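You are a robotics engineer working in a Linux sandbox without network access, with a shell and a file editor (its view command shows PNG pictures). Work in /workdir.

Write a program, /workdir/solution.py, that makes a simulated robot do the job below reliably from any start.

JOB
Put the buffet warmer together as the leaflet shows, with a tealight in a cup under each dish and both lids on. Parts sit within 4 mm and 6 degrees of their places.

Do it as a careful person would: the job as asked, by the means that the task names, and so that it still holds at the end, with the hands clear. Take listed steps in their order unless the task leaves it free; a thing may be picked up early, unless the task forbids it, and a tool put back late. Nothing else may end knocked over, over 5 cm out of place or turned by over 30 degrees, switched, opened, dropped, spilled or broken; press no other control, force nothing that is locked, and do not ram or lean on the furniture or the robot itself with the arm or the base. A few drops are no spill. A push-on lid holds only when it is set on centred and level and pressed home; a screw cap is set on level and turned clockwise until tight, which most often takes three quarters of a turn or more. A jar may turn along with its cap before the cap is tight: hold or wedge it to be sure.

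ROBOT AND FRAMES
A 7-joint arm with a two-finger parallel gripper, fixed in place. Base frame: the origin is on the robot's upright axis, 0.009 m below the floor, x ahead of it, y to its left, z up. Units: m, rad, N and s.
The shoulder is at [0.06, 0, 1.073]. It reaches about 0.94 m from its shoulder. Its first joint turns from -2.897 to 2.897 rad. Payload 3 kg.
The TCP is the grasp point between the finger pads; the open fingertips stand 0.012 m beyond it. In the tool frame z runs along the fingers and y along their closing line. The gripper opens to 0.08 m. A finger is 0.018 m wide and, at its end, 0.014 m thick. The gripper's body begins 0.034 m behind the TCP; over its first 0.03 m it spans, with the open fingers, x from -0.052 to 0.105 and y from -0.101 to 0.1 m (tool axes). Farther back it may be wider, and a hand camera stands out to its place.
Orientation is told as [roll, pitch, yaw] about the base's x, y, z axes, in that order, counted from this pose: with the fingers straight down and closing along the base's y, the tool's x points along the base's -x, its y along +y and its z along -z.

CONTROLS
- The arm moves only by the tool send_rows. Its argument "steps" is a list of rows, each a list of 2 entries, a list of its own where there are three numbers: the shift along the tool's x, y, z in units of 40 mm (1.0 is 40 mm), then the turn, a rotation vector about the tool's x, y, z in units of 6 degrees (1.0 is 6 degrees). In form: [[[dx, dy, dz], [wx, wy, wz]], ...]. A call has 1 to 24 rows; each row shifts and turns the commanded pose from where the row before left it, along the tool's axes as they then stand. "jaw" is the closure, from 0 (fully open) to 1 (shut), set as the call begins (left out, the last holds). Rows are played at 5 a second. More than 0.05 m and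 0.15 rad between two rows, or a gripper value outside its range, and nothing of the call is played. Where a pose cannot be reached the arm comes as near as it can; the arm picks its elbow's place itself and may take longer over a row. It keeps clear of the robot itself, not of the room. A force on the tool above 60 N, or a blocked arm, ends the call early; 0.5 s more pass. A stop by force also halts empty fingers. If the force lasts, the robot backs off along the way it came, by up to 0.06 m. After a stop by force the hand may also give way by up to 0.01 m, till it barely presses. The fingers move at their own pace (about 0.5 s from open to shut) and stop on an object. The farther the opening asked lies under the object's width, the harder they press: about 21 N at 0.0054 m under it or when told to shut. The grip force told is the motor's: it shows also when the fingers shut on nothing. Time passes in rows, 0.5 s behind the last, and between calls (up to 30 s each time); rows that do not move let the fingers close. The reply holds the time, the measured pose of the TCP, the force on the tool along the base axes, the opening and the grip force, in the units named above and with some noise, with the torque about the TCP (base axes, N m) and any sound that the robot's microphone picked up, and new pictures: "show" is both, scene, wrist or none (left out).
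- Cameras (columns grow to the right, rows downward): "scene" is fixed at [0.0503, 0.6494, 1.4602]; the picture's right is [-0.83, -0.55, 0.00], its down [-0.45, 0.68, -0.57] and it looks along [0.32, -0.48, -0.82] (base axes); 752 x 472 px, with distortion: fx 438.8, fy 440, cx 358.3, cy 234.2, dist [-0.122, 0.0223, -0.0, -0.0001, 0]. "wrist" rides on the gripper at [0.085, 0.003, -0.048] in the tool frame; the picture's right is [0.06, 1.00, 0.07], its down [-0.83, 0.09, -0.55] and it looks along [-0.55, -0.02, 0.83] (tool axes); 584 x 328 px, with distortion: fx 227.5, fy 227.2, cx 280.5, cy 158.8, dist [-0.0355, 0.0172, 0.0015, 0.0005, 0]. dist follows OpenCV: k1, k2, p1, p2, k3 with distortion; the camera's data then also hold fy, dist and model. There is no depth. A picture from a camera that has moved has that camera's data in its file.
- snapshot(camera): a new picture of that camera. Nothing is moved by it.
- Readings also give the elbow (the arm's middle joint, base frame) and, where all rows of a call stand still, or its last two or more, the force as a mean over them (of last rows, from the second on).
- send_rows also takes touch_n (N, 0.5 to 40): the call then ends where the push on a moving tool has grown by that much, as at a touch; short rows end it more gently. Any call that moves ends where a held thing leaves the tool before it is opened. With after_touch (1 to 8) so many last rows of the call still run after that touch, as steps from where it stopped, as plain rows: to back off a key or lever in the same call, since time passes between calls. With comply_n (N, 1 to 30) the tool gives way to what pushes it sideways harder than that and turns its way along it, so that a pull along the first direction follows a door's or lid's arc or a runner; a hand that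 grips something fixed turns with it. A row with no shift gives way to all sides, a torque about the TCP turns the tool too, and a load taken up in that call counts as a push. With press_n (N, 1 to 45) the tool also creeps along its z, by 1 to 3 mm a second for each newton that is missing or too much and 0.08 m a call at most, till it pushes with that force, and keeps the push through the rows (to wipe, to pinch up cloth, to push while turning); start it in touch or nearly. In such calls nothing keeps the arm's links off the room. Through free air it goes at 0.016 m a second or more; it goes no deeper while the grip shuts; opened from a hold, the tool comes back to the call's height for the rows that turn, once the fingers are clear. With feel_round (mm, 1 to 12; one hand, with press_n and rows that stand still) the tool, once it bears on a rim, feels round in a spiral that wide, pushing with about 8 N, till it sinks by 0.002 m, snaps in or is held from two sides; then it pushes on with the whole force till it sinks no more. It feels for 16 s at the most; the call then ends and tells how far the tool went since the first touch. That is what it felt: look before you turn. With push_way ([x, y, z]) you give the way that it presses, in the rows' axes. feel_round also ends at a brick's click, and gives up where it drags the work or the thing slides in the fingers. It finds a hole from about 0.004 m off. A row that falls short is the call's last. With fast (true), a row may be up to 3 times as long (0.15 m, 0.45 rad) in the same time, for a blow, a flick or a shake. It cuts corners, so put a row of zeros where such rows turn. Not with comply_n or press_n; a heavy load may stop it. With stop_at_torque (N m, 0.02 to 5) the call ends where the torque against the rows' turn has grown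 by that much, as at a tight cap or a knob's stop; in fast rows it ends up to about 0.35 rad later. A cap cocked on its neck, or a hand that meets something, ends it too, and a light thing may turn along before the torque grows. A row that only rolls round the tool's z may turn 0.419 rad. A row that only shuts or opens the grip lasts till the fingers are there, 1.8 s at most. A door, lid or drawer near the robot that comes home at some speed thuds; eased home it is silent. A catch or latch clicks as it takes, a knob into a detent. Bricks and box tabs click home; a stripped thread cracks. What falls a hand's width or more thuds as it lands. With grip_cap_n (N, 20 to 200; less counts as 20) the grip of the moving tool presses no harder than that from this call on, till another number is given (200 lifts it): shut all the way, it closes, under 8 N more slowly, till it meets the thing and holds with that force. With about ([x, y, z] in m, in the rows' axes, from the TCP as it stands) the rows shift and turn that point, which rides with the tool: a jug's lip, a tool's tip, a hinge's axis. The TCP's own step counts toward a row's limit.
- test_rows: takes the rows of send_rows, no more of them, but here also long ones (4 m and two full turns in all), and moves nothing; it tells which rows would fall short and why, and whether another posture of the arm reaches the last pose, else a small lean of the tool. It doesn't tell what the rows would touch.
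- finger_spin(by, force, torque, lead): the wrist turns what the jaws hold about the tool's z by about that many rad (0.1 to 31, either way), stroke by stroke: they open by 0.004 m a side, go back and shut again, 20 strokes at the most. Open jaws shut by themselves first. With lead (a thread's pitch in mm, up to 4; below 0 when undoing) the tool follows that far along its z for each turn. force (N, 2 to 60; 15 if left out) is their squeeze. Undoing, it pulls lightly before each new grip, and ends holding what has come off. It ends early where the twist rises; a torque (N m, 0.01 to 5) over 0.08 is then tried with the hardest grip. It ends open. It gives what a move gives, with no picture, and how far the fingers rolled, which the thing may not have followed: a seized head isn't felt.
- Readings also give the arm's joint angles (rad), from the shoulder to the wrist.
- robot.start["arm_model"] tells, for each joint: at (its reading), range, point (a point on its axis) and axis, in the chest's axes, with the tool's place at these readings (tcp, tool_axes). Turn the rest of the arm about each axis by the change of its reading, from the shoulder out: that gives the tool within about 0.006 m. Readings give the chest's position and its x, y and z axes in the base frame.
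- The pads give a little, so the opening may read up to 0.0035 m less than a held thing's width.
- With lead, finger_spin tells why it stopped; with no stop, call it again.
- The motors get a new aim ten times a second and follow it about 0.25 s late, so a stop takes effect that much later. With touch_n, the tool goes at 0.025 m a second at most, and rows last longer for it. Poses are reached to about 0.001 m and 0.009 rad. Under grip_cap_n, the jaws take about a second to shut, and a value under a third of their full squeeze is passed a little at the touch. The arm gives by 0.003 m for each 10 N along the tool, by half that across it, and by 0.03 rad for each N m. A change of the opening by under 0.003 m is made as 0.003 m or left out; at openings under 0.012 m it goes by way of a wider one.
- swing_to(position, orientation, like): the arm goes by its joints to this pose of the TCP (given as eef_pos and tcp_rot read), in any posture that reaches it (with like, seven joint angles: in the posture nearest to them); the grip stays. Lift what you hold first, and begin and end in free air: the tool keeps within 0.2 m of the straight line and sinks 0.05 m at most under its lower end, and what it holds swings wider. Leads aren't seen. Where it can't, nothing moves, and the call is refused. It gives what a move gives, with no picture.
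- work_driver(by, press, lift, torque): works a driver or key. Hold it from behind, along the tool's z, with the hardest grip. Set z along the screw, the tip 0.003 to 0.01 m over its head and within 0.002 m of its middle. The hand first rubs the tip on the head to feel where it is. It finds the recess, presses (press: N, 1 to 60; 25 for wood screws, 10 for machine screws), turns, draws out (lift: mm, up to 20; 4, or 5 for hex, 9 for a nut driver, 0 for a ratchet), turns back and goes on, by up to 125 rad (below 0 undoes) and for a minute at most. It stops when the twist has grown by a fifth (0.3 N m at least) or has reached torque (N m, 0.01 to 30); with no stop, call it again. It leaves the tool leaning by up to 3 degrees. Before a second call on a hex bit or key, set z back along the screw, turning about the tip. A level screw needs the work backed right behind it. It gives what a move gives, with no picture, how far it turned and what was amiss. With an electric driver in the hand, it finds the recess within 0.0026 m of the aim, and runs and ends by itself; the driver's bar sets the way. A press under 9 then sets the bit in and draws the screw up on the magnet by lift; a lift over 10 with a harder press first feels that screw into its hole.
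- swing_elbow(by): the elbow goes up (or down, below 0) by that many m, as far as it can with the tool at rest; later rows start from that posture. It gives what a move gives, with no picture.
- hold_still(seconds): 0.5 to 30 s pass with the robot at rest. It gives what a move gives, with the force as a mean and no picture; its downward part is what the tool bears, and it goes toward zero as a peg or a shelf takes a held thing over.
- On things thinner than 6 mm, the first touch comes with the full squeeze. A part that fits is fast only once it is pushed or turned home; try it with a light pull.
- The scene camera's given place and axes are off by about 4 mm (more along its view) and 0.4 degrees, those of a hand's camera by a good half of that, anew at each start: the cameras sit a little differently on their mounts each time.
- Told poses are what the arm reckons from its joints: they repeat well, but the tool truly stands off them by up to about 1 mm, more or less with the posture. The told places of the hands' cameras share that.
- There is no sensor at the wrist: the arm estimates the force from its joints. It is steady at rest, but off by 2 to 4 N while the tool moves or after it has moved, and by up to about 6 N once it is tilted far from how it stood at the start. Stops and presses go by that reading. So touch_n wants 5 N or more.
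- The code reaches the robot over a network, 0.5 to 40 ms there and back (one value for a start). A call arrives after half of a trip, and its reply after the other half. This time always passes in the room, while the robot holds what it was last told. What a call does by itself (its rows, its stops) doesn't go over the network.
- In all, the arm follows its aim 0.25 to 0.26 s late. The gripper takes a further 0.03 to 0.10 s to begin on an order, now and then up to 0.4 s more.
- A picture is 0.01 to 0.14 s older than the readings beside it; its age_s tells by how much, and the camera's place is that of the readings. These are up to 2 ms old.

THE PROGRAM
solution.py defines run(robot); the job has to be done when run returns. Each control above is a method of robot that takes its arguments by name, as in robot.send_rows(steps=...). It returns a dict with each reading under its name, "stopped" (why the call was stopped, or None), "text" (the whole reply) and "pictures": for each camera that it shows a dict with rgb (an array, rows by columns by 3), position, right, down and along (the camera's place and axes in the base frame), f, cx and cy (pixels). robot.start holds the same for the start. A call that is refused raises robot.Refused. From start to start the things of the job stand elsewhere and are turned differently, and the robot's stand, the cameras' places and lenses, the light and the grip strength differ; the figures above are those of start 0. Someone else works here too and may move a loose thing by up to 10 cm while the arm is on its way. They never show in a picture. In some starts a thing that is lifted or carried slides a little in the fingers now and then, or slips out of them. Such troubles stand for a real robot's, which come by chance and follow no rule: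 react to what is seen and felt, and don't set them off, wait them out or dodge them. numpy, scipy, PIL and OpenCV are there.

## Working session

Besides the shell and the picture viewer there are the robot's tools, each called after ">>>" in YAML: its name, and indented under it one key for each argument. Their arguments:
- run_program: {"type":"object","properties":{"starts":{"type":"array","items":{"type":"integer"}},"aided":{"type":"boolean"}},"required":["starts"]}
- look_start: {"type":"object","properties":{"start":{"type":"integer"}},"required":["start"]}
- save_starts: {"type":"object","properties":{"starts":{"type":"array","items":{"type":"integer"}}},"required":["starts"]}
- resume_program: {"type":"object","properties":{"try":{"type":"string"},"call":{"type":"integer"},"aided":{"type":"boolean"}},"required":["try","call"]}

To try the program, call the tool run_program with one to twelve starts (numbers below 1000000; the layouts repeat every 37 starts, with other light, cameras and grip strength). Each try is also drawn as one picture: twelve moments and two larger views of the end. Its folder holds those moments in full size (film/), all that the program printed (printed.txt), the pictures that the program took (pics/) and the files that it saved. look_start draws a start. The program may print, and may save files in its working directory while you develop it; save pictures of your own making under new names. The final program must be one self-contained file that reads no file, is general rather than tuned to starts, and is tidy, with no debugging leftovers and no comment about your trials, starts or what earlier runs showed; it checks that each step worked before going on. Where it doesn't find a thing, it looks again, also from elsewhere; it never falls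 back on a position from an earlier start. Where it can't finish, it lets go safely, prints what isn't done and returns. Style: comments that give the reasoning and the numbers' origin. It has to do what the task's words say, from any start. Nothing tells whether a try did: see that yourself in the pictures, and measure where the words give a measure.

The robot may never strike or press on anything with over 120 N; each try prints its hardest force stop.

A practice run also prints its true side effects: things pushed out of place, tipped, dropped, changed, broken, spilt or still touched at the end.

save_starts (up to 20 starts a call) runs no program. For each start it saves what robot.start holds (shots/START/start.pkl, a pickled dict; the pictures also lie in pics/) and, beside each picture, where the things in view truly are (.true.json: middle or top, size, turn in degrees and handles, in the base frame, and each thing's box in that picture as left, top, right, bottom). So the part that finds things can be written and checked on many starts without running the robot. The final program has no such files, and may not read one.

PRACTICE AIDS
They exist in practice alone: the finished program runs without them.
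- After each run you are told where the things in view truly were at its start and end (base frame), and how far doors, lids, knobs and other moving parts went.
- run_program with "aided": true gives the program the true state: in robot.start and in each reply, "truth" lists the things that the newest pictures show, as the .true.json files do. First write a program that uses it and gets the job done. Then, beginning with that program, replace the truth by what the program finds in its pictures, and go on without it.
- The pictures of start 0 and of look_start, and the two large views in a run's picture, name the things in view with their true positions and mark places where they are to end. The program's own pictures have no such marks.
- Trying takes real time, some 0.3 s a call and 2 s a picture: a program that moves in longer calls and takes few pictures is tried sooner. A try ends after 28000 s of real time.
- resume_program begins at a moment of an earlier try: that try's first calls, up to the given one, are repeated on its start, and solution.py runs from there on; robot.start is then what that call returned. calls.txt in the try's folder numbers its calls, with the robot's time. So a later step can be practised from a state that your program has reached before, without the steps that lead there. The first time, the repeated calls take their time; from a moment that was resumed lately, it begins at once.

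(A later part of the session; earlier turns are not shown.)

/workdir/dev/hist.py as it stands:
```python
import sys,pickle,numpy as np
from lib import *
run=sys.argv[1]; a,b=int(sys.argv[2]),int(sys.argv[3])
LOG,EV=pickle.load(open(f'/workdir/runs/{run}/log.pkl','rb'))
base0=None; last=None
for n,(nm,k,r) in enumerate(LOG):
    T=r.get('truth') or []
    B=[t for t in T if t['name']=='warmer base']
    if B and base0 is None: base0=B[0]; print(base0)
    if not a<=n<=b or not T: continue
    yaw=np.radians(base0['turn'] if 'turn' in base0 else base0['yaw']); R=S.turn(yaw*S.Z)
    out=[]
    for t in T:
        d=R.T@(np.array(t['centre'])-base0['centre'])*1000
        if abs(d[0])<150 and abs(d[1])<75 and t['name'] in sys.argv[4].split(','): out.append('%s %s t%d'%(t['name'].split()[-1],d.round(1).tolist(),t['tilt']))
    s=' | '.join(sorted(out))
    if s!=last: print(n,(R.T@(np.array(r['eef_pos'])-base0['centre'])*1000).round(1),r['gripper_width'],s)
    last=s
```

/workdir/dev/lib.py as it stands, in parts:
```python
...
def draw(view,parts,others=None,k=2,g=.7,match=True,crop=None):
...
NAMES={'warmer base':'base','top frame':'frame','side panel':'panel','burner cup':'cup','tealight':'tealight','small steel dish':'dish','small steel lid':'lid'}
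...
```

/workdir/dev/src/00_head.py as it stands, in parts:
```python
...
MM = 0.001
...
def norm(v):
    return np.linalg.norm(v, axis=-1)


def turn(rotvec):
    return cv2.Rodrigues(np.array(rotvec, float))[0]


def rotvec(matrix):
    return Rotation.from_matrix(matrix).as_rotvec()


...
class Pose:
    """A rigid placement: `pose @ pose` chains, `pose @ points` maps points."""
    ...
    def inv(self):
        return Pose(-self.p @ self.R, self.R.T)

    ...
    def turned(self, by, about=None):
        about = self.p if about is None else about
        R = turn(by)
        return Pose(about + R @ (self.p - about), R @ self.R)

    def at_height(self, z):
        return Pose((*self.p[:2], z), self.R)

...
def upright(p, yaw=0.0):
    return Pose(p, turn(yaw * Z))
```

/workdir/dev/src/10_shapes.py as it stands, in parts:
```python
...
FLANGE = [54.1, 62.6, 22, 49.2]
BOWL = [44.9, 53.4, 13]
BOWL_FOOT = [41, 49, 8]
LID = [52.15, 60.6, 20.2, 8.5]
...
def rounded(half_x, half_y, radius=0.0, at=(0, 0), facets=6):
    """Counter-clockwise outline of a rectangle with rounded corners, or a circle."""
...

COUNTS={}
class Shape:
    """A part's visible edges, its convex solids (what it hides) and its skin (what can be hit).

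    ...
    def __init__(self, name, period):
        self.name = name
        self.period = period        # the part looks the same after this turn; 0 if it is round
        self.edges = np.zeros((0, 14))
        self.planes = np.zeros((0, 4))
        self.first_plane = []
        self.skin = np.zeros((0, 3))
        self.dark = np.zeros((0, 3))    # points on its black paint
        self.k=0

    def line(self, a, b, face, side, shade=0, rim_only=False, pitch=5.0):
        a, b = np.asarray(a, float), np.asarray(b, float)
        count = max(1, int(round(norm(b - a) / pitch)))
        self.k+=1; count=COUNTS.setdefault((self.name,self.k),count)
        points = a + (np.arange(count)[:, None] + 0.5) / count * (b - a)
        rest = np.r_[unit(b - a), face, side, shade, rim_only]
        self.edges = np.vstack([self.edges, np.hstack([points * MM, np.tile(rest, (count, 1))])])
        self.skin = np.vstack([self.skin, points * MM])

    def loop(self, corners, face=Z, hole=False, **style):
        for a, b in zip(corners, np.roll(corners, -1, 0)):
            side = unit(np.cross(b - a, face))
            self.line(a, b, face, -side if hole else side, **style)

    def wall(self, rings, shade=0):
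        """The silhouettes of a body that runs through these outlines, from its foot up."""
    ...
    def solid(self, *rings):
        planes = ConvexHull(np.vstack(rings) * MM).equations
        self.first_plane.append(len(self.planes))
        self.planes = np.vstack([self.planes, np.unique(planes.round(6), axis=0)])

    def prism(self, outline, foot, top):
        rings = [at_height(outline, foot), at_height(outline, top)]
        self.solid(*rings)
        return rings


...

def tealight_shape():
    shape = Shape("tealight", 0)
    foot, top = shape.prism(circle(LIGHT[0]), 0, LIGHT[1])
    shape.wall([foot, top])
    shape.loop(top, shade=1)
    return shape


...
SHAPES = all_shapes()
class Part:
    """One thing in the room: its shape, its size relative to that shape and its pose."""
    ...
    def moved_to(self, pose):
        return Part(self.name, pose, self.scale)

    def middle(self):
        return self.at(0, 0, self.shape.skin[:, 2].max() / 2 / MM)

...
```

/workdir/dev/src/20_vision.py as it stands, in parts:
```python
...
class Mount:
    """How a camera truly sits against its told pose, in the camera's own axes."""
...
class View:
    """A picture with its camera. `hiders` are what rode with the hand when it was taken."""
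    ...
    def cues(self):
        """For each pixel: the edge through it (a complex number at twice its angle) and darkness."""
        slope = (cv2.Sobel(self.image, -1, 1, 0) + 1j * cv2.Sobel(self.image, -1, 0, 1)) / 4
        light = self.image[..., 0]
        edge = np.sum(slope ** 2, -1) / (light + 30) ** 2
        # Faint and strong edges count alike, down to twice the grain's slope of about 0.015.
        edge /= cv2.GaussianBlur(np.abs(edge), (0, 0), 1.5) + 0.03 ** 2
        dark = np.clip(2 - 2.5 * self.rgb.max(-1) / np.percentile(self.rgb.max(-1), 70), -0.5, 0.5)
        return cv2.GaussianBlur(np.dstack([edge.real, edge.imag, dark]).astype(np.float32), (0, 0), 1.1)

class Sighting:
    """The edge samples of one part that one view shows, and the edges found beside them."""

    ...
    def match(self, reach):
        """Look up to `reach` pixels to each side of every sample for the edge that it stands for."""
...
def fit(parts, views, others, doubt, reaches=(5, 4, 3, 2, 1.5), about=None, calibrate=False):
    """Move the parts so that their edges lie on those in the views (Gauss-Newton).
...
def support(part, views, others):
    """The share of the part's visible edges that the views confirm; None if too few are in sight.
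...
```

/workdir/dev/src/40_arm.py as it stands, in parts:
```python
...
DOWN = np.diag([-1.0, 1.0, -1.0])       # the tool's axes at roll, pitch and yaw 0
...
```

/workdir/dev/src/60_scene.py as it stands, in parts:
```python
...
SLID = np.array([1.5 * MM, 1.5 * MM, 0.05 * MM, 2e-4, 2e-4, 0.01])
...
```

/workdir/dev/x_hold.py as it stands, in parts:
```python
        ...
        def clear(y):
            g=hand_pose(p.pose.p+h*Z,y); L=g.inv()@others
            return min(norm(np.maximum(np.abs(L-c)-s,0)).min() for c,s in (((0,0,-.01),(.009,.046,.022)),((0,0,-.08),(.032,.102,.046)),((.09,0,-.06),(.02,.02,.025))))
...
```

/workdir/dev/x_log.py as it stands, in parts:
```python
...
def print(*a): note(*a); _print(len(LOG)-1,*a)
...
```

```bash
cd /workdir/dev; python3 hist.py 009_start7 165 250 "side panel" | awk 'NR>1' | cut -c1-200; sed -n 43,54p ../runs/009_start7/notes.txt | cut -c1-200
cat > ev.py <<'EOF'
from lib import *
from PIL import Image
class Run:
    def __init__(s,run):
        s.dir=f'/workdir/runs/{run}'; s.LOG,s.EV=pickle.load(open(s.dir+'/log.pkl','rb'))
    def pose(s,n):
        r=s.LOG[n][2]; return Pose(r['eef_pos'],Rotation.from_euler('xyz',r['tcp_rot']).as_matrix()@DOWN)
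    def view(s,n,err):
        r=s.LOG[n][2]; p=dict(r['pictures']['wrist']); p['rgb']=np.array(Image.open(f'{s.dir}/pics/{n:03d}_wrist.png').convert('RGB'))
        m=Mount(3*MM,.005); m.error=np.array(err); h=s.pose(n)
        v=View(p,m,[Part('finger',h@upright(side*r['gripper_width']/2*Y,yaw)) for side,yaw in ((1,0),(-1,np.pi))]); v.n=n; return v
    def event(s,kind,n,name=None):
        return [e for e in s.EV if e[0]==kind and e[1][-1]==n and (name is None or e[2][0]==name)][0]
    def truth(s,n,p):
        T=[t for t in (s.LOG[n][2].get('truth') or []) if NAMES.get(t['name'])==p.name]
        return min(T,key=lambda t:norm(t['centre']-p.middle())) if T else None
def P(d): return Part(d[0],Pose(d[1],d[2]),d[3])
def save(im,name): Image.fromarray(im).save(f'/workdir/view/{name}.png')
if __name__=='__main__':
    ims=[]
    for a in sys.argv[1:]:
        run,kind,n,*nm=a.split(':'); R=Run(run); e=R.event(kind,int(n),*nm); p=P(e[3]); O=[P(d) for d in e[4]]
        for m in e[1]: ims.append(draw(R.view(m,e[5]),[p],O,k=1.5))
    if len(ims)%2: ims.append(ims[0]*0)
    save(np.vstack([np.hstack(ims[i:i+2]) for i in range(0,len(ims),2)]),'ev')
EOF
python3 ev.py 009_start9:hand:288 009_start9:hand:337 009_start7:hand:367 009_start7:hand:406
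```

```text
165 [266.3 -19.9 185.9] 0.08 
176 [-114.6   -1.7  207.4] 0.0029 panel [-114.9, -1.5, 174.0] t1
177 [-113.2   -0.   122.8] 0.0029 panel [-113.6, 0.0, 89.0] t0
179 [-113.5   -2.3  100.2] 0.0029 panel [-113.4, -1.4, 67.0] t2
180 [-114.4   -2.1  101.1] 0.0029 panel [-114.2, -0.8, 67.0] t2
181 [-114.6   -1.4   82. ] 0.0029 panel [-114.2, -0.8, 48.0] t1
182 [-114.5   -1.4   82. ] 0.0127 panel [-114.9, -1.5, 47.0] t0
210 [114.3   0.9 122.1] 0.0029 panel [-114.9, -1.5, 47.0] t0 | panel [113.4, 1.4, 90.0] t0
211 [114.5   1.1 122.2] 0.0029 panel [-114.9, -1.5, 47.0] t0 | panel [114.2, 0.8, 90.0] t0
212 [115.3  -0.1 100.7] 0.0029 panel [-114.9, -1.5, 47.0] t0 | panel [115.0, 0.1, 69.0] t0
213 [114.2   0.3 100.6] 0.0029 panel [-114.9, -1.5, 47.0] t0 | panel [114.2, 0.8, 68.0] t0
216 [115.3  -0.1 100.2] 0.0029 panel [-114.9, -1.5, 47.0] t0 | panel [115.0, 0.1, 68.0] t0
217 [114.7   1.2 100.9] 0.0029 panel [-114.9, -1.5, 47.0] t0 | panel [114.9, 1.5, 69.0] t0
218 [114.7   1.7  79.2] 0.0029 panel [-112.8, -0.6, 47.0] t2 | panel [114.1, 2.2, 47.0] t0
174   held 0.0029 47.1 [ 0.03   0.826  0.288  1.398 -0.26   0.953 -1.21 ]
178 track base 1 ok 0.94 [-0.0, 0.2, -0.0] err [0.2, 0.1, 1.0] tilt 0.1/0
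178   in hand [-1.9, 0.3, -0.6] [-0.1  1.6 -0. ] foot [0.5, 0.5, -0.7] 0.0029 err [0.6, 0.5, 2.0] tilt 1.6/0 before err [0.1, -0.4, 1.3] tilt 0.1/0
181    send_rows stopped in row 9: the force on the tool changed by as much as was aske [0.5422, 0.4719, 0.843] [-0.3, 0.0, -0.6] 0.0029
190 track base 2 ok 0.86 [0.1, -0.0, -0.0] err [0.3, 0.0, 1.0] tilt 0.1/0
190 track panel 2 ok 0.94 [-0.1, -0.5, 0.7] err [1.0, -0.1, 0.7] tilt 0.2/0
190   seat panel [0.5, 0.0, 0.8] tilt 0.2 yaw -0.0
195 track panel 2 ok 0.83 [-0.1, -0.5, -0.6] err [-0.0, -0.5, 0.4] tilt 0.2/0
195 PICK panel cost 0.08 [0.0, 0.0, 83.2] lean [0. 0. 0.] q [ 0.3   1.06  0.    1.01 -0.    1.08  1.1 ]
199 track panel 1 ok 0.81 [-0.0, 0.2, -0.0] err [-0.0, -0.3, 0.4] tilt 0.2/0
208   held 0.0029 47.5 [ 0.342  1.011 -0.066  1.031  0.059  1.101  1.077]
211 track base 1 ok 0.88 [-0.0, -0.3, -0.0] err [0.3, -0.3, 1.0] tilt 0.1/0Traceback (most recent call last):
  File "/workdir/dev/ev.py", line 23, in <module>
    for m in e[1]: ims.append(draw(R.view(m,e[5]),[p],O,k=1.5))
                                   ~~~~~~^^^^^^^^
  File "/workdir/dev/ev.py", line 9, in view
    r=s.LOG[n][2]; p=dict(r['pictures']['wrist']); p['rgb']=np.array(Image.open(f'{s.dir}/pics/{n:03d}_wrist.png').convert('RGB'))
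                                                                     ~~~~~~~~~~^^^^^^^^^^^^^^^^^^^^^^^^^^^^^^^^^^^
    fp = builtins.open(filename, "rb")
FileNotFoundError: [Errno 2] No such file or directory: '/workdir/runs/009_start9/pics/288_wrist.png'
```

View /workdir/view/ev.png

```text
The path /workdir/view/ev.png does not exist. Please provide a valid path.
```

```bash
cd /workdir/runs/009_start9; ls; ls pics | wc -l; ls pics | tr '\n' ' ' | cut -c1-1500; echo; head -30 calls.txt | cut -c1-160; cd ../../dev; python3 - <<'EOF'
from ev import *
R=Run('009_start9'); print([n for n,l in enumerate(R.LOG) if l[2]['pictures']])
EOF
```

```text
calls.txt
film
film.png
log.pkl
notes.txt
pics
printed.txt
solution.py
344
000_scene.json 000_scene.png 000_wrist.json 000_wrist.png 003_wrist.json 003_wrist.png 006_wrist.json 006_wrist.png 010_wrist.json 010_wrist.png 014_wrist.json 014_wrist.png 017_wrist.json 017_wrist.png 022_wrist.json 022_wrist.png 025_wrist.json 025_wrist.png 028_wrist.json 028_wrist.png 032_wrist.json 032_wrist.png 039_wrist.json 039_wrist.png 041_wrist.json 041_wrist.png 047_wrist.json 047_wrist.png 057_wrist.json 057_wrist.png 074_wrist.json 074_wrist.png 076_wrist.json 076_wrist.png 080_wrist.json 080_wrist.png 083_wrist.json 083_wrist.png 088_wrist.json 088_wrist.png 098_wrist.json 098_wrist.png 114_wrist.json 114_wrist.png 116_wrist.json 116_wrist.png 120_wrist.json 120_wrist.png 122_wrist.json 122_wrist.png 127_wrist.json 127_wrist.png 136_wrist.json 136_wrist.png 147_wrist.json 147_wrist.png 150_wrist.json 150_wrist.png 154_wrist.json 154_wrist.png 156_wrist.json 156_wrist.png 161_wrist.json 161_wrist.png 175_wrist.json 175_wrist.png 187_wrist.json 187_wrist.png 190_wrist.json 190_wrist.png 194_wrist.json 194_wrist.png 196_wrist.json 196_wrist.png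 201_wrist.json 201_wrist.png 216_wrist.json 216_wrist.png 231_wrist.json 231_wrist.png 233_wrist.json 233_wrist.png 236_wrist.json 236_wrist.png 238_wrist.json 238_wrist.png 243_wrist.json 243_wrist.png 257_wrist.json 257_wrist.png 267_wrist.json 267_wrist.png 269_wrist.json 269_wrist.png 273_wrist.json 273_wrist.png 275_wrist.json 275_wrist.png 280_wrist.json 280_wrist.png 289_wrist.json 289_wrist.png 304_wrist.json 304_wr

1 3.2 s send_rows
2 4.1 s send_rows
3 5.0 s send_rows
4 7.8 s send_rows
5 8.7 s send_rows
6 11.3 s send_rows
7 12.5 s send_rows
8 13.4 s send_rows
9 14.5 s send_rows
10 17.8 s send_rows
11 18.7 s send_rows
12 20.5 s send_rows
13 21.9 s send_rows
14 22.8 s send_rows
15 24.1 s send_rows
16 27.0 s send_rows
17 27.9 s send_rows
18 28.8 s send_rows
19 32.1 s send_rows
20 33.1 s send_rows
21 35.6 s send_rows
22 36.7 s send_rows
23 37.6 s send_rows
24 41.0 s send_rows
25 41.9 s send_rows
26 42.8 s send_rows
27 53.4 s send_rows
28 57.4 s send_rows
29 60.6 s send_rows
30 61.6 s send_rows
[0, 3, 5, 8, 11, 14, 18, 20, 23, 26, 30, 32, 36, 44, 58, 60, 63, 65, 69, 77, 91, 93, 96, 98, 102, 110, 120, 122, 126, 128, 132, 145, 156, 158, 162, 164, 168, 181, 195, 197, 200, 202, 206, 219, 228, 230, 234, 236, 240, 249, 263, 265, 269, 271, 275, 288, 300, 302, 308, 310, 312, 314, 318, 320, 324, 337, 346, 385, 387, 393, 395, 397, 399, 404, 406, 409, 412, 415, 419, 421, 424, 426, 432, 434, 436, 438, 442, 444, 447, 450, 453, 456, 458, 461, 463, 467, 469, 473, 486, 495, 526, 528, 534, 536, 538, 540, 544, 546, 549, 552, 555, 558, 560, 563, 565, 569, 571, 575, 588, 598, 638, 640, 646, 648, 650, 652, 657, 659, 663, 675, 677, 679, 681, 686, 688, 692, 704, 706, 708, 710, 715, 717, 721, 734, 736, 738, 740, 745, 747, 751, 759, 761, 763, 765, 770, 772, 775, 777, 781, 793, 795, 797, 799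, 805, 807, 809, 811, 817, 819, 821, 823]
```

```bash
cd /workdir/dev; python3 - <<'EOF'
s=open('ev.py').read()
s=s.replace("""open(s.dir+'/log.pkl','rb'))""","""open(s.dir+'/log.pkl','rb'))
        s.files=dict(zip([n for n,l in enumerate(s.LOG) if 'wrist' in l[2]['pictures']],sorted(glob.glob(s.dir+'/pics/*_wrist.png'),key=lambda f:int(os.path.basename(f).split('_')[0]))))""")
s=s.replace("f'{s.dir}/pics/{n:03d}_wrist.png'","s.files[n]")
open('ev.py','w').write(s)
EOF
python3 ev.py 009_start9:hand:288 009_start9:hand:337 009_start7:hand:367 009_start7:hand:406
```

```text
(no output)
```

View /workdir/view/ev.png

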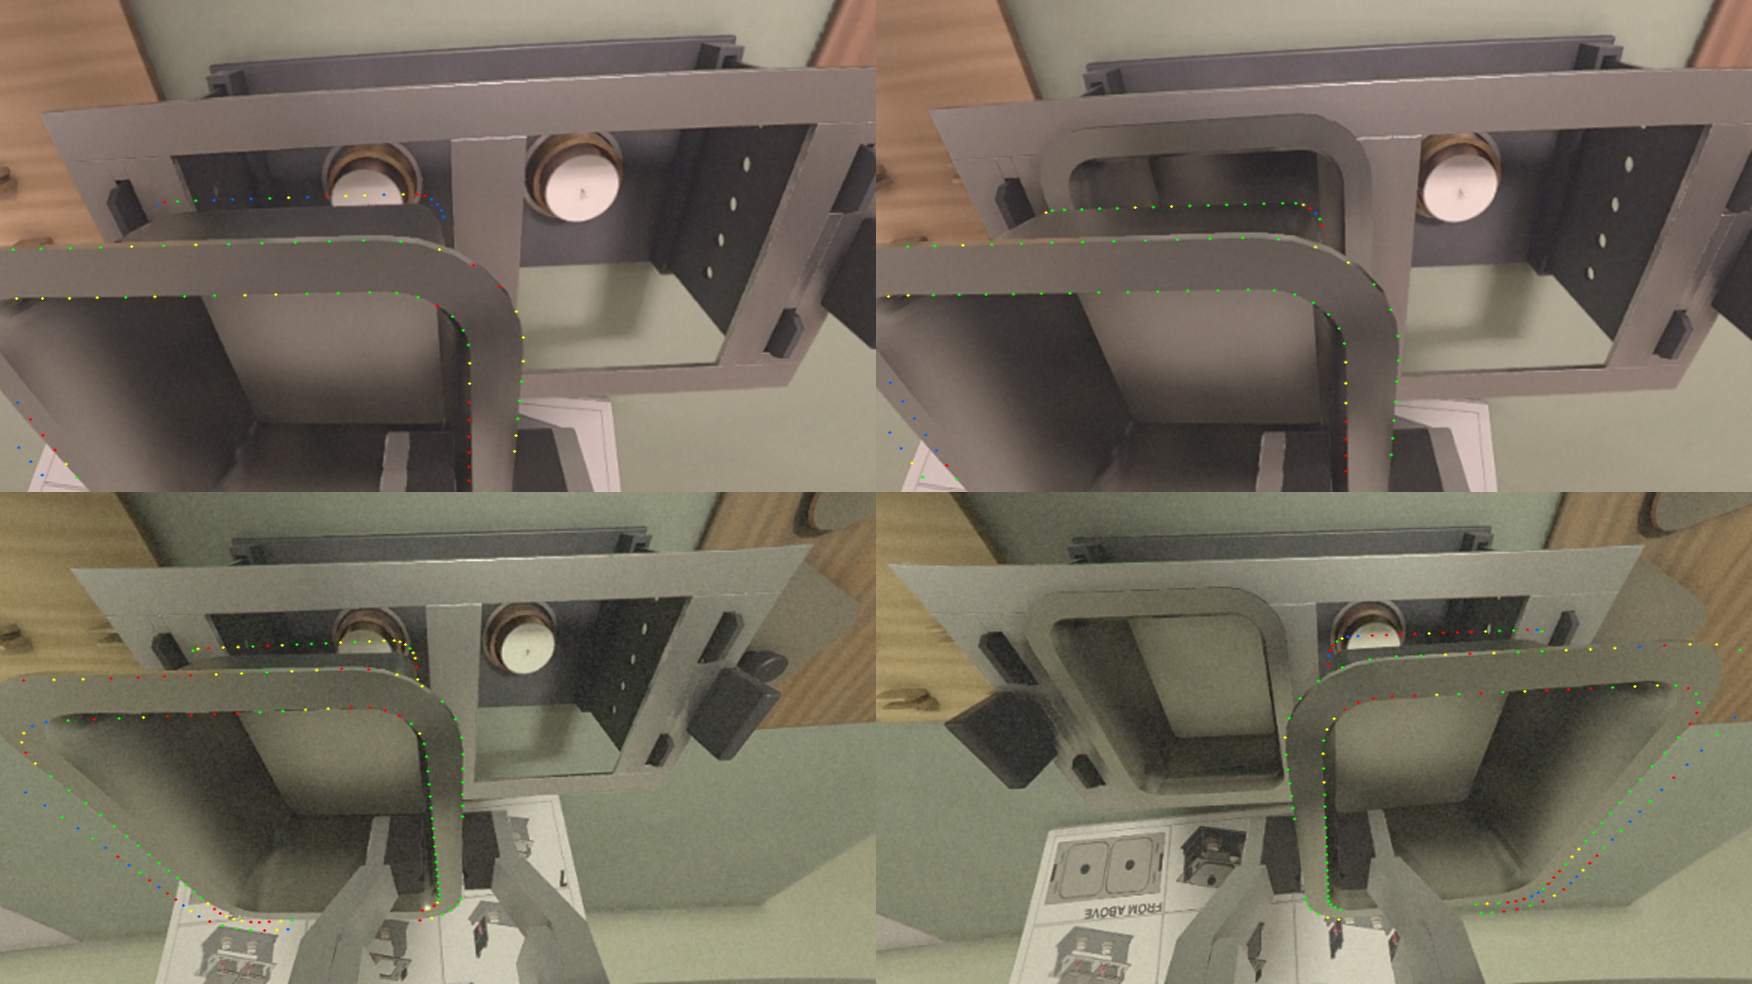

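```bash
cd /workdir/dev; cat > t7.py <<'EOF'
from ev import *
RS={r:Run(r) for r in ('009_start9','009_start7')}
def dish(r,taper=3.9):
    shape = Shape("dish", np.pi); S.COUNTS.clear()
    top = FLANGE[3]
    shape.loop(shape.prism(rounded(*FLANGE[:3]), top - 1, top)[1])
    mouth=at_height(rounded(*BOWL), top)
    shape.loop(mouth, hole=True)
    if r is None:
        shape.solid(at_height(rounded(*BOWL_FOOT), 0), mouth); return shape
    rings=[at_height(rounded(*(np.array(BOWL)-taper-r*(1-np.sin(a)))),r*(1-np.cos(a))) for a in np.radians([0,30,60,85])]
    shape.solid(*rings,mouth); n=len(shape.edges); shape.wall(rings); shape.n0=n
    return shape
for r,R in RS.items():
    for e in R.EV:
        if e[0]=='hand' and e[2][0]=='dish':
            n=e[1][0]; v=R.view(n,e[5]); O=[P(d) for d in e[4]]; h=R.pose(n)
            if n in (346,495,598,416): continue
            S.SHAPES['dish']=dish(None)
            res=[]
            for sag in (0,2,4,6):
                p=P(e[2]); side=np.sign((h.inv()@p.pose.p)[1])
                p.pose=p.pose.turned(h.R[:,0]*np.radians(sag)*side,h@(4*MM*Z))
                fit([p],[v],O,np.array([2*MM,.5*MM,2*MM,.05,.003,.001]),(7,5,4,3,2,1.5),about=h)
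                d=(h.inv()@p.pose)@(h.inv()@P(e[2]).pose).inv()
                res.append((support(p,[v],O),p,d))
            print(r,n,[round(x[0],2) for x in res],[round(np.degrees(x[1].pose.tilt),1) for x in res])
            s,p,d=max(res,key=lambda x:x[0]); t=R.truth(n,p)
            print('   ',(d.p*1000).round(1),np.degrees(rotvec(d.R)).round(1),'err',((p.middle()-t['centre'])*1000).round(1),t['tilt'])
            out=[]
            for rad in (1,3,5,6,7,8,9):
                S.SHAPES['dish']=sh=dish(rad); q=p.moved_to(p.pose); sg=Sighting(q,v,O); sg.match(6); k=(sg.index>=sh.n0)&(sg.sure>.5)
                out.append((rad,int(k.sum()),round(float(np.median(sg.miss[k])),1)))
            print('   ',out)
EOF
python3 t7.py 2>&1 | grep -v Warn
```

```text
009_start9 288 [0.87, 0.85, 0.65, 0.56] [np.float64(0.3), np.float64(1.9), np.float64(4.0), np.float64(5.4)]
    [ 1.9  1.  -2.8] [-0.2  0.   0. ] err [-1.4 -1.4  2.7] 2
    [(1, 14, -0.1), (3, 12, 0.1), (5, 16, -0.6), (6, 20, -0.3), (7, 21, -3.6), (8, 22, -4.6), (9, 22, -3.9)]
009_start9 337 [0.85, 0.87, 0.66, 0.62] [np.float64(0.4), np.float64(2.0), np.float64(4.2), np.float64(4.7)]
    [-0.4  1.1 -0.1] [-1.9  0.  -0. ] err [-0.2  0.8 -0.7] 2
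    [(1, 10, 0.3), (3, 10, -0.4), (5, 16, -4.4), (6, 20, -5.0), (7, 23, -4.1), (8, 23, -3.3), (9, 23, -2.5)]
009_start9 486 [0.85, 0.85, 0.62, 0.57] [np.float64(0.4), np.float64(2.0), np.float64(4.3), np.float64(5.2)]
    [ 2.   0.4 -2.7] [-0.6 -0.   0. ] err [-1.1 -1.5  2.8] 2
    [(1, 13, -0.1), (3, 9, -0.8), (5, 13, 0.3), (6, 14, -0.4), (7, 15, -2.9), (8, 17, -4.3), (9, 19, -3.4)]
009_start9 588 [0.95, 0.95, 0.77, 0.63] [np.float64(1.1), np.float64(1.1), np.float64(3.7), np.float64(6.1)]
    [ 0.  -0.4  0. ] [0.7 0.  0. ] err [-0.4  0.9  0.4] 1
    [(1, 13, -0.4), (3, 13, -0.1), (5, 24, -5.5), (6, 24, -4.8), (7, 25, -4.0), (8, 25, -3.1), (9, 24, -2.3)]
009_start7 367 [0.7, 0.82, 0.81, 0.63] [np.float64(0.5), np.float64(3.0), np.float64(3.0), np.float64(5.5)]
    [ 0.1  0.5 -0.4] [-2.9  0.2  0. ] err [0.3 0.2 1. ] 3
    [(1, 25, -0.2), (3, 25, -0.2), (5, 25, -0.9), (6, 25, -3.9), (7, 24, -3.4), (8, 24, -2.9), (9, 24, -2.5)]
009_start7 406 [0.69, 0.85, 0.63, 0.66] [np.float64(0.3), np.float64(2.6), np.float64(3.4), np.float64(5.0)]
    [ 0.3 -0.1 -0.5] [ 2.5 -0.3  0. ] err [0.2 0.3 0.8] 3
    [(1, 24, 1.3), (3, 24, 2.2), (5, 24, -2.1), (6, 24, -3.7), (7, 24, -3.2), (8, 24, -2.7), (9, 24, -2.1)]
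```

```bash
cd /workdir/dev; python3 - <<'EOF'
from ev import *
R=Run('009_start9'); Q=Run('009_start7')
def crop(R,n,x,y,w=200,h=112,k=4): return cv2.resize(gam(R.view(n,np.zeros(6)).rgb,.6)[y:y+h,x:x+w],None,fx=k,fy=k,interpolation=cv2.INTER_CUBIC)
e=R.event('track',271); p=P(e[3]); O=[P(d) for d in e[4]]
f=Q.event('track',350); q=P(f[3]); OQ=[P(d) for d in f[4]]
a=draw(R.view(269,e[5]),[p],O,k=3,crop=(800,448)); b=draw(Q.view(f[1][0],f[5]),[q],OQ,k=3,crop=(800,448))
save(np.vstack([np.hstack([crop(R,288,160,110),crop(Q,367,120,80)]),np.hstack([a,b])]),'ev')
EOF
```

```text
(no output)
```

View /workdir/view/ev.png

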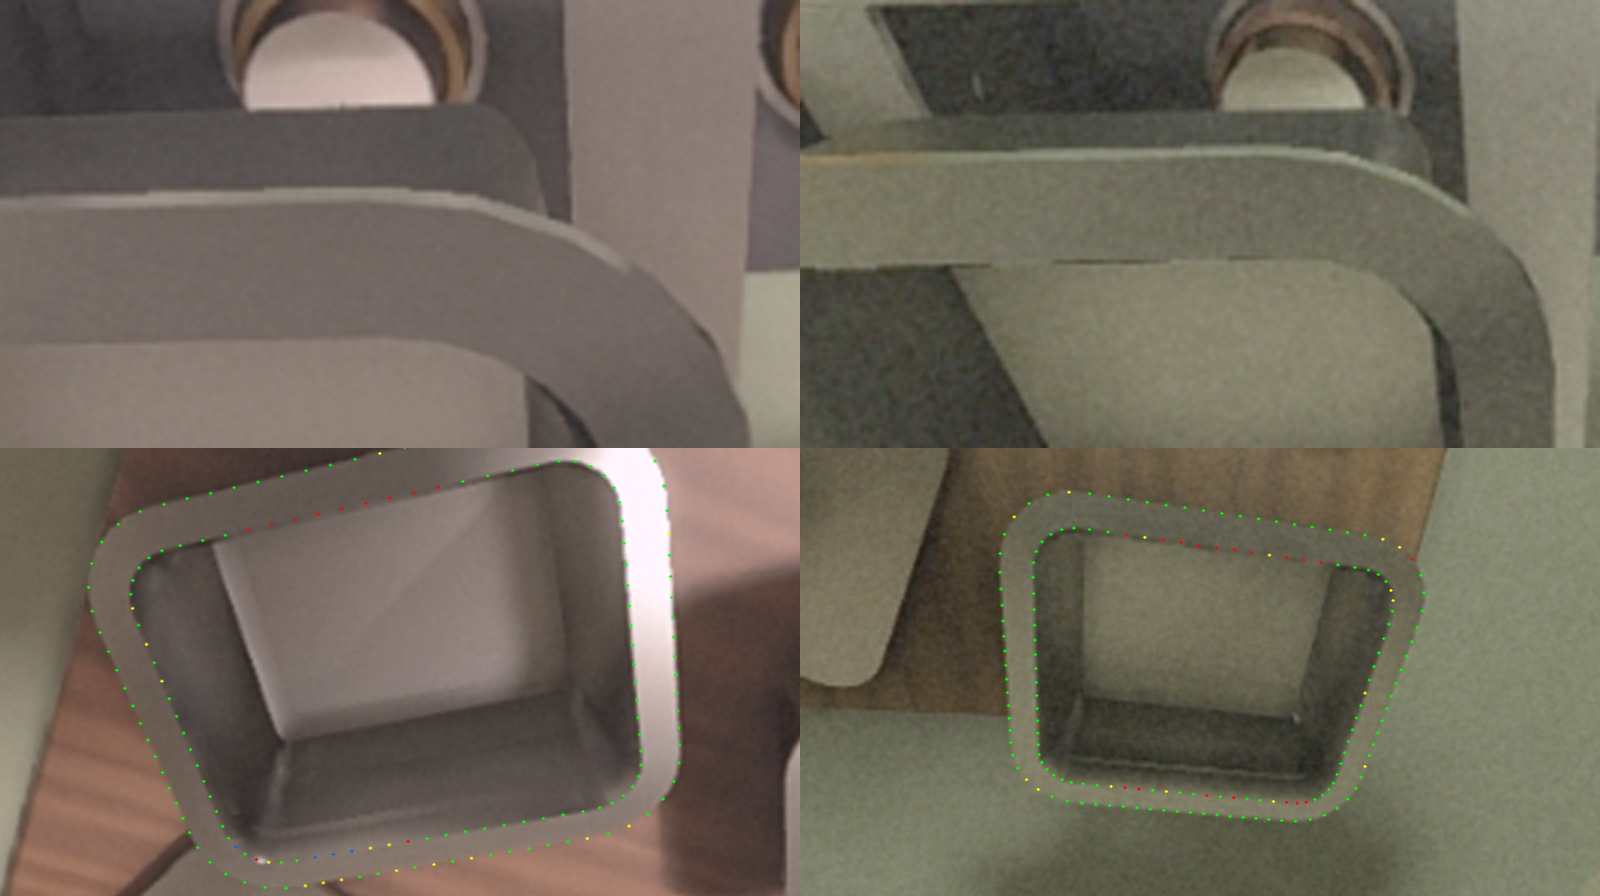

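```bash
cd /workdir/dev; python3 - <<'EOF'
import re
s=open('src/10_shapes.py').read()
s=s.replace("BOWL_FOOT = [41, 49, 8]","BOWL_FOOT = [37.7, 45.5, 7]")
s=s.replace("\nCOUNTS={}\n","\n\n").replace("        self.k=0\n","").replace("        self.k+=1; count=COUNTS.setdefault((self.name,self.k),count)\n","")
open('src/10_shapes.py','w').write(s)
s=open('src/20_vision.py').read()
s=s.replace("(0, 0), 1.1)\n\nclass Sighting","(0, 0), 1.1)\n\n\nclass Sighting")
s=s.rstrip('\n')+'''


def locate(part, views, others, doubt, about=None):
    """The best fit of a part near its pose, and the share of its edges that bears it out.

    Rims have two edges a few millimetres apart, and a fit may take one for the other. So unless
    it is plainly right it is begun anew from either side, and has to do clearly better there.
    """
    about = about or part.pose
    # Starts that move no edge by a millimetre, 50 mm from the pivot, would end the same.
    nudges = 0.75 * np.diag(doubt)[doubt * np.repeat([1, 0.05], 3) > MM]
    best, pose = 0.0, part.pose
    for nudge in np.vstack([np.zeros(6), nudges, -nudges]):
        trial = part.moved_to(about @ Pose(nudge[:3], turn(nudge[3:])) @ about.inv() @ part.pose)
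        fit([trial], views, others, doubt, about=about)
        share = support(trial, views, others)
        if share is None and not nudge.any():
            return part.pose, None
        if (share or 0) > best + 0.04:
            best, pose = share, trial.pose
        if best > 0.85:
            break
    return pose, best

'''
open('src/20_vision.py','w').write(s)
EOF
cat > t7.py <<'EOF'
from ev import *
import time
RS={r:Run(r) for r in ('009_start9','009_start7')}
for r,R in RS.items():
    for e in R.EV:
        if e[0]=='hand' and e[2][0]=='dish':
            n=e[1][0]; v=R.view(n,e[5]); O=[P(d) for d in e[4]]; h=R.pose(n)
            if n in (346,495,598,416): continue
            for D in ([2*MM,.5*MM,2*MM,.06,.003,.001],[2*MM,.5*MM,2*MM,.06,.04,.001],):
                p=P(e[2]); side=np.sign((h.inv()@p.pose.p)[1])
                p.pose=p.pose.turned(h.R[:,0]*np.radians(2.5)*side,h@(4*MM*Z))
                p.pose,s=locate(p,[v],O,np.array(D),h)
                d=(h.inv()@p.pose)@(h.inv()@P(e[2]).pose).inv(); t=R.truth(n,p)
                print(r,n,round(s,2),(d.p*1000).round(1),np.degrees(rotvec(d.R)).round(1),'err',((p.middle()-t['centre'])*1000).round(1),t['tilt'])
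    for e in R.EV:
        if e[0]=='track' and len(e[1])==2 and e[1][1] in (93,158,197,230,265,302,190,227,344,383,459,675,901) and e[2][0] in('base','frame','lid'):
            n=e[1][1]; V=[R.view(m,e[5]) for m in e[1]]; O=[P(d) for d in e[4]]+[P(e[3])]
            b=[o for o in O if o.name=='base'][0]; out=[]; t0=time.time()
            for p in sorted(O,key=lambda o:['base','cup','tealight','panel','frame','dish','lid'].index(o.name)):
                l=b.pose.inv()@p.pose.p
                if abs(l[0])<.14 and abs(l[1])<.02:
                    D=np.array([5*MM,1.5*MM,.05*MM,2e-4,2e-4,.01]) if p.name=='frame' else np.array([1,1,.05,50,.2,5])*MM if p.name=='panel' else SLID
                    pose,s=locate(p,V,O,D)
                    if p.name=='frame':
                        for q in O:
                            if q.name in('dish','lid') and q.pose.p[2]>b.pose.p[2]+.04: q.pose=pose@p.pose.inv()@q.pose
                    p.pose=pose; t=R.truth(n,p)
                    out.append('%s %s %s'%(p.name,s and round(s,2),t and round(norm(p.middle()-t['centre'])*1000,1))+(' t%.1f'%np.degrees(pose.tilt) if p.name=='panel' else ''))
            print(n,' | '.join(out),round(time.time()-t0,1))
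EOF
python3 t7.py 2>&1 | grep -v Warn
```

```text
009_start9 288 0.88 [-0.4  1.  -0.8] [-1.7 -0.3 -0. ] err [-0.   0.9 -0.6] 2
009_start9 288 0.88 [-0.3  1.  -1. ] [-1.8 -0.5 -0. ] err [-0.1  0.9 -0.4] 2
009_start9 337 0.88 [-0.5  1.1 -0.1] [-1.9 -0.2 -0. ] err [ 0.   1.  -0.7] 2
009_start9 337 0.88 [-0.5  1.1 -0.2] [-2.  -0.3 -0. ] err [ 0.   1.  -0.6] 2
009_start9 486 0.86 [-0.1  0.7 -0.8] [-2.1 -0.3 -0. ] err [-0.2  0.9 -0.4] 2
009_start9 486 0.85 [-0.1  0.7 -0.9] [-2.2 -0.4 -0. ] err [-0.2  0.9 -0.3] 2
009_start9 588 0.95 [-0.1 -0.4  0. ] [ 0.7 -0.1  0. ] err [-0.3  1.   0.4] 1
009_start9 588 0.95 [-0.1 -0.4 -0. ] [ 0.8 -0.1  0. ] err [-0.3  1.   0.4] 1
93 base 0.99 0.4 | cup None 0.5 | cup None 0.8 0.0
197 base 0.99 0.4 | cup None 0.5 | cup None 0.8 | tealight None 0.9 | tealight None 1.0 | panel None 2.0 t0.0 0.0
230 base 0.99 0.5 | cup None 0.5 | cup None 0.9 | tealight None 0.9 | tealight None 1.2 | panel None 1.0 t0.0 | panel None 2.0 t0.0 0.0
265 base 0.98 0.5 | cup None 0.5 | cup None 1.0 | tealight None 1.0 | tealight None 1.3 | panel None 0.8 t0.0 | panel None 0.9 t0.1 | frame None 1.9 0.1
265 base 0.99 0.5 | cup None 0.4 | cup None 0.8 | tealight None 0.8 | tealight None 1.1 | panel None 0.5 t0.0 | panel None 0.9 t0.1 | frame None 0.7 0.1
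302 base None 0.4 | cup None 0.4 | cup None 0.8 | tealight None 0.8 | tealight None 1.1 | panel None 2.0 t0.0 | panel None 2.2 t0.1 | frame None 3.8 | dish None 4.8 0.1
009_start7 367 0.83 [-0.1  0.6 -0.3] [-2.8  0.1  0. ] err [0.5 0.3 0.9] 3
009_start7 367 0.84 [-0.1  0.6 -0.3] [-2.8  0.1  0. ] err [0.5 0.3 0.9] 3
009_start7 406 0.86 [ 0.2 -0.1 -0.4] [ 2.5 -0.3  0. ] err [0.3 0.3 0.8] 3
009_start7 406 0.86 [ 0.2 -0.1 -0.4] [ 2.5 -0.3  0. ] err [0.3 0.4 0.8] 3
190 base 0.99 1.1 | cup None 0.8 | cup None 0.5 | tealight None 0.6 | tealight None 1.0 | panel None 1.2 t0.0 0.0
227 base 0.98 1.1 | cup None 0.5 | cup None 0.5 | tealight None 0.8 | tealight None 1.3 | panel None 1.3 t0.2 | panel None 1.6 t0.0 0.0
344 base 0.96 1.1 | cup None 0.9 | cup None 0.7 | tealight None 0.5 | tealight None 0.8 | panel None 1.0 t0.2 | panel None 0.8 t0.3 | frame None 1.0 0.1
344 base 0.96 1.1 | cup None 0.4 | cup None 0.5 | tealight None 1.0 | tealight None 1.5 | panel None 1.8 t0.2 | panel None 1.3 t0.2 | frame None 0.9 0.1
383 base None 1.1 | cup None 0.7 | cup None 0.4 | tealight None 0.7 | tealight None 1.1 | panel None 2.4 t0.2 | panel None 2.0 t0.3 | frame None 1.3 | dish None 5.6 0.1
459 base None 4.4 | cup None 5.1 | cup None 4.7 | tealight None 4.1 | tealight None 3.7 | panel None 6.0 t0.2 | panel None 6.3 t0.3 | frame None 9.4 | dish None 12.5 | dish None 8.3 0.1
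675 base None 4.4 | cup None 5.1 | cup None 4.7 | tealight None 4.1 | tealight None 3.7 | panel None 6.0 t0.2 | panel None 6.3 t0.3 | frame None 9.5 | dish None 12.6 | dish None 8.8 | lid None 0.7 0.1
901 base None 4.4 | cup None 5.1 | cup None 4.7 | tealight None 4.1 | tealight None 3.7 | panel None 4.7 t0.2 | panel None 4.2 t0.3 | frame None 5.4 | dish None 3.5 | dish None 5.3 | lid None 0.2 | lid None 0.8 0.1
```

```bash
cd /workdir/dev; sed -i 's/pose,s=locate(p,V,O,D)/pose,s=locate(p,V,[o for o in O if o is not p],D)/; s/if e\[0\]==.hand. and/if 0 and/' t7.py; python3 t7.py 2>&1 | grep -v Warn
```

```text
93 base 0.95 0.4 | cup 0.96 0.6 | cup 0.89 1.1 0.1
197 base 0.86 0.5 | cup 0.94 1.1 | cup 0.86 0.9 | tealight 0.94 0.7 | tealight 0.98 0.9 | panel 0.91 1.6 t0.1 0.1
230 base 0.89 0.6 | cup 0.9 1.0 | cup 0.85 1.0 | tealight 0.97 0.9 | tealight 0.95 1.1 | panel 0.92 1.2 t0.1 | panel 0.88 1.9 t0.1 0.1
265 base 0.85 0.4 | cup 0.84 1.2 | cup 0.86 1.0 | tealight 0.98 0.8 | tealight 0.97 1.0 | panel 0.91 0.4 t0.3 | panel 0.85 1.0 t0.2 | frame 0.72 1.3 0.5
265 base 0.88 0.5 | cup 0.84 1.2 | cup 0.87 1.0 | tealight 0.98 0.8 | tealight 0.97 1.0 | panel 0.91 0.4 t0.2 | panel 0.84 1.0 t0.2 | frame 0.9 0.7 0.3
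302 base 0.83 0.7 | cup 0.8 1.0 | cup None 0.8 | tealight 0.87 0.9 | tealight None 1.1 | panel 0.81 1.2 t2.3 | panel 0.9 0.9 t0.4 | frame 0.9 1.0 | dish 0.55 1.7 0.4
190 base 0.85 1.1 | cup 0.84 0.3 | cup 0.94 1.1 | tealight 0.95 1.0 | tealight 0.98 1.0 | panel 0.93 1.0 t0.3 0.2
227 base 0.93 1.1 | cup 0.93 0.2 | cup 0.8 0.4 | tealight 0.97 0.5 | tealight 0.94 0.8 | panel 0.84 0.9 t1.8 | panel 0.92 0.7 t0.3 0.2
344 base 0.87 1.2 | cup 0.81 0.3 | cup 0.78 2.2 | tealight 0.98 0.9 | tealight 0.97 1.0 | panel 0.85 1.1 t0.3 | panel 0.84 1.3 t0.3 | frame 0.86 0.8 0.3
344 base 0.88 1.1 | cup 0.79 0.3 | cup 0.75 0.9 | tealight 0.98 0.9 | tealight 0.97 1.0 | panel 0.86 1.2 t0.5 | panel 0.83 1.3 t0.2 | frame 0.9 0.9 0.3
383 base 0.66 1.2 | cup 0.79 0.5 | cup None 0.4 | tealight None 0.7 | tealight 0.94 1.2 | panel 0.88 1.0 t0.4 | panel 0.79 1.2 t2.1 | frame 0.87 0.6 | dish 0.9 1.1 0.3
459 base 0.92 1.1 | cup None 5.1 | cup None 4.7 | tealight None 4.1 | tealight None 3.7 | panel 0.89 1.7 t4.6 | panel 0.59 3.4 t3.2 | frame 0.51 9.2 | dish 0.65 13.5 | dish 0.71 8.6 0.5
675 base 0.93 1.1 | cup None 5.1 | cup None 4.7 | tealight None 4.1 | tealight None 3.7 | panel 0.95 1.6 t4.4 | panel 0.93 2.1 t4.7 | frame 0.53 13.9 | dish 0.61 13.5 | dish 0.72 13.7 | lid 0.88 0.6 0.6
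901 base 0.93 5.4 | cup None 5.1 | cup None 4.7 | tealight None 4.1 | tealight None 3.7 | panel None 4.7 t0.2 | panel 0.54 2.1 t2.5 | frame 0.86 0.6 | dish 0.93 0.5 | dish 0.88 0.5 | lid 0.89 0.6 | lid 0.67 1.7 0.4
```

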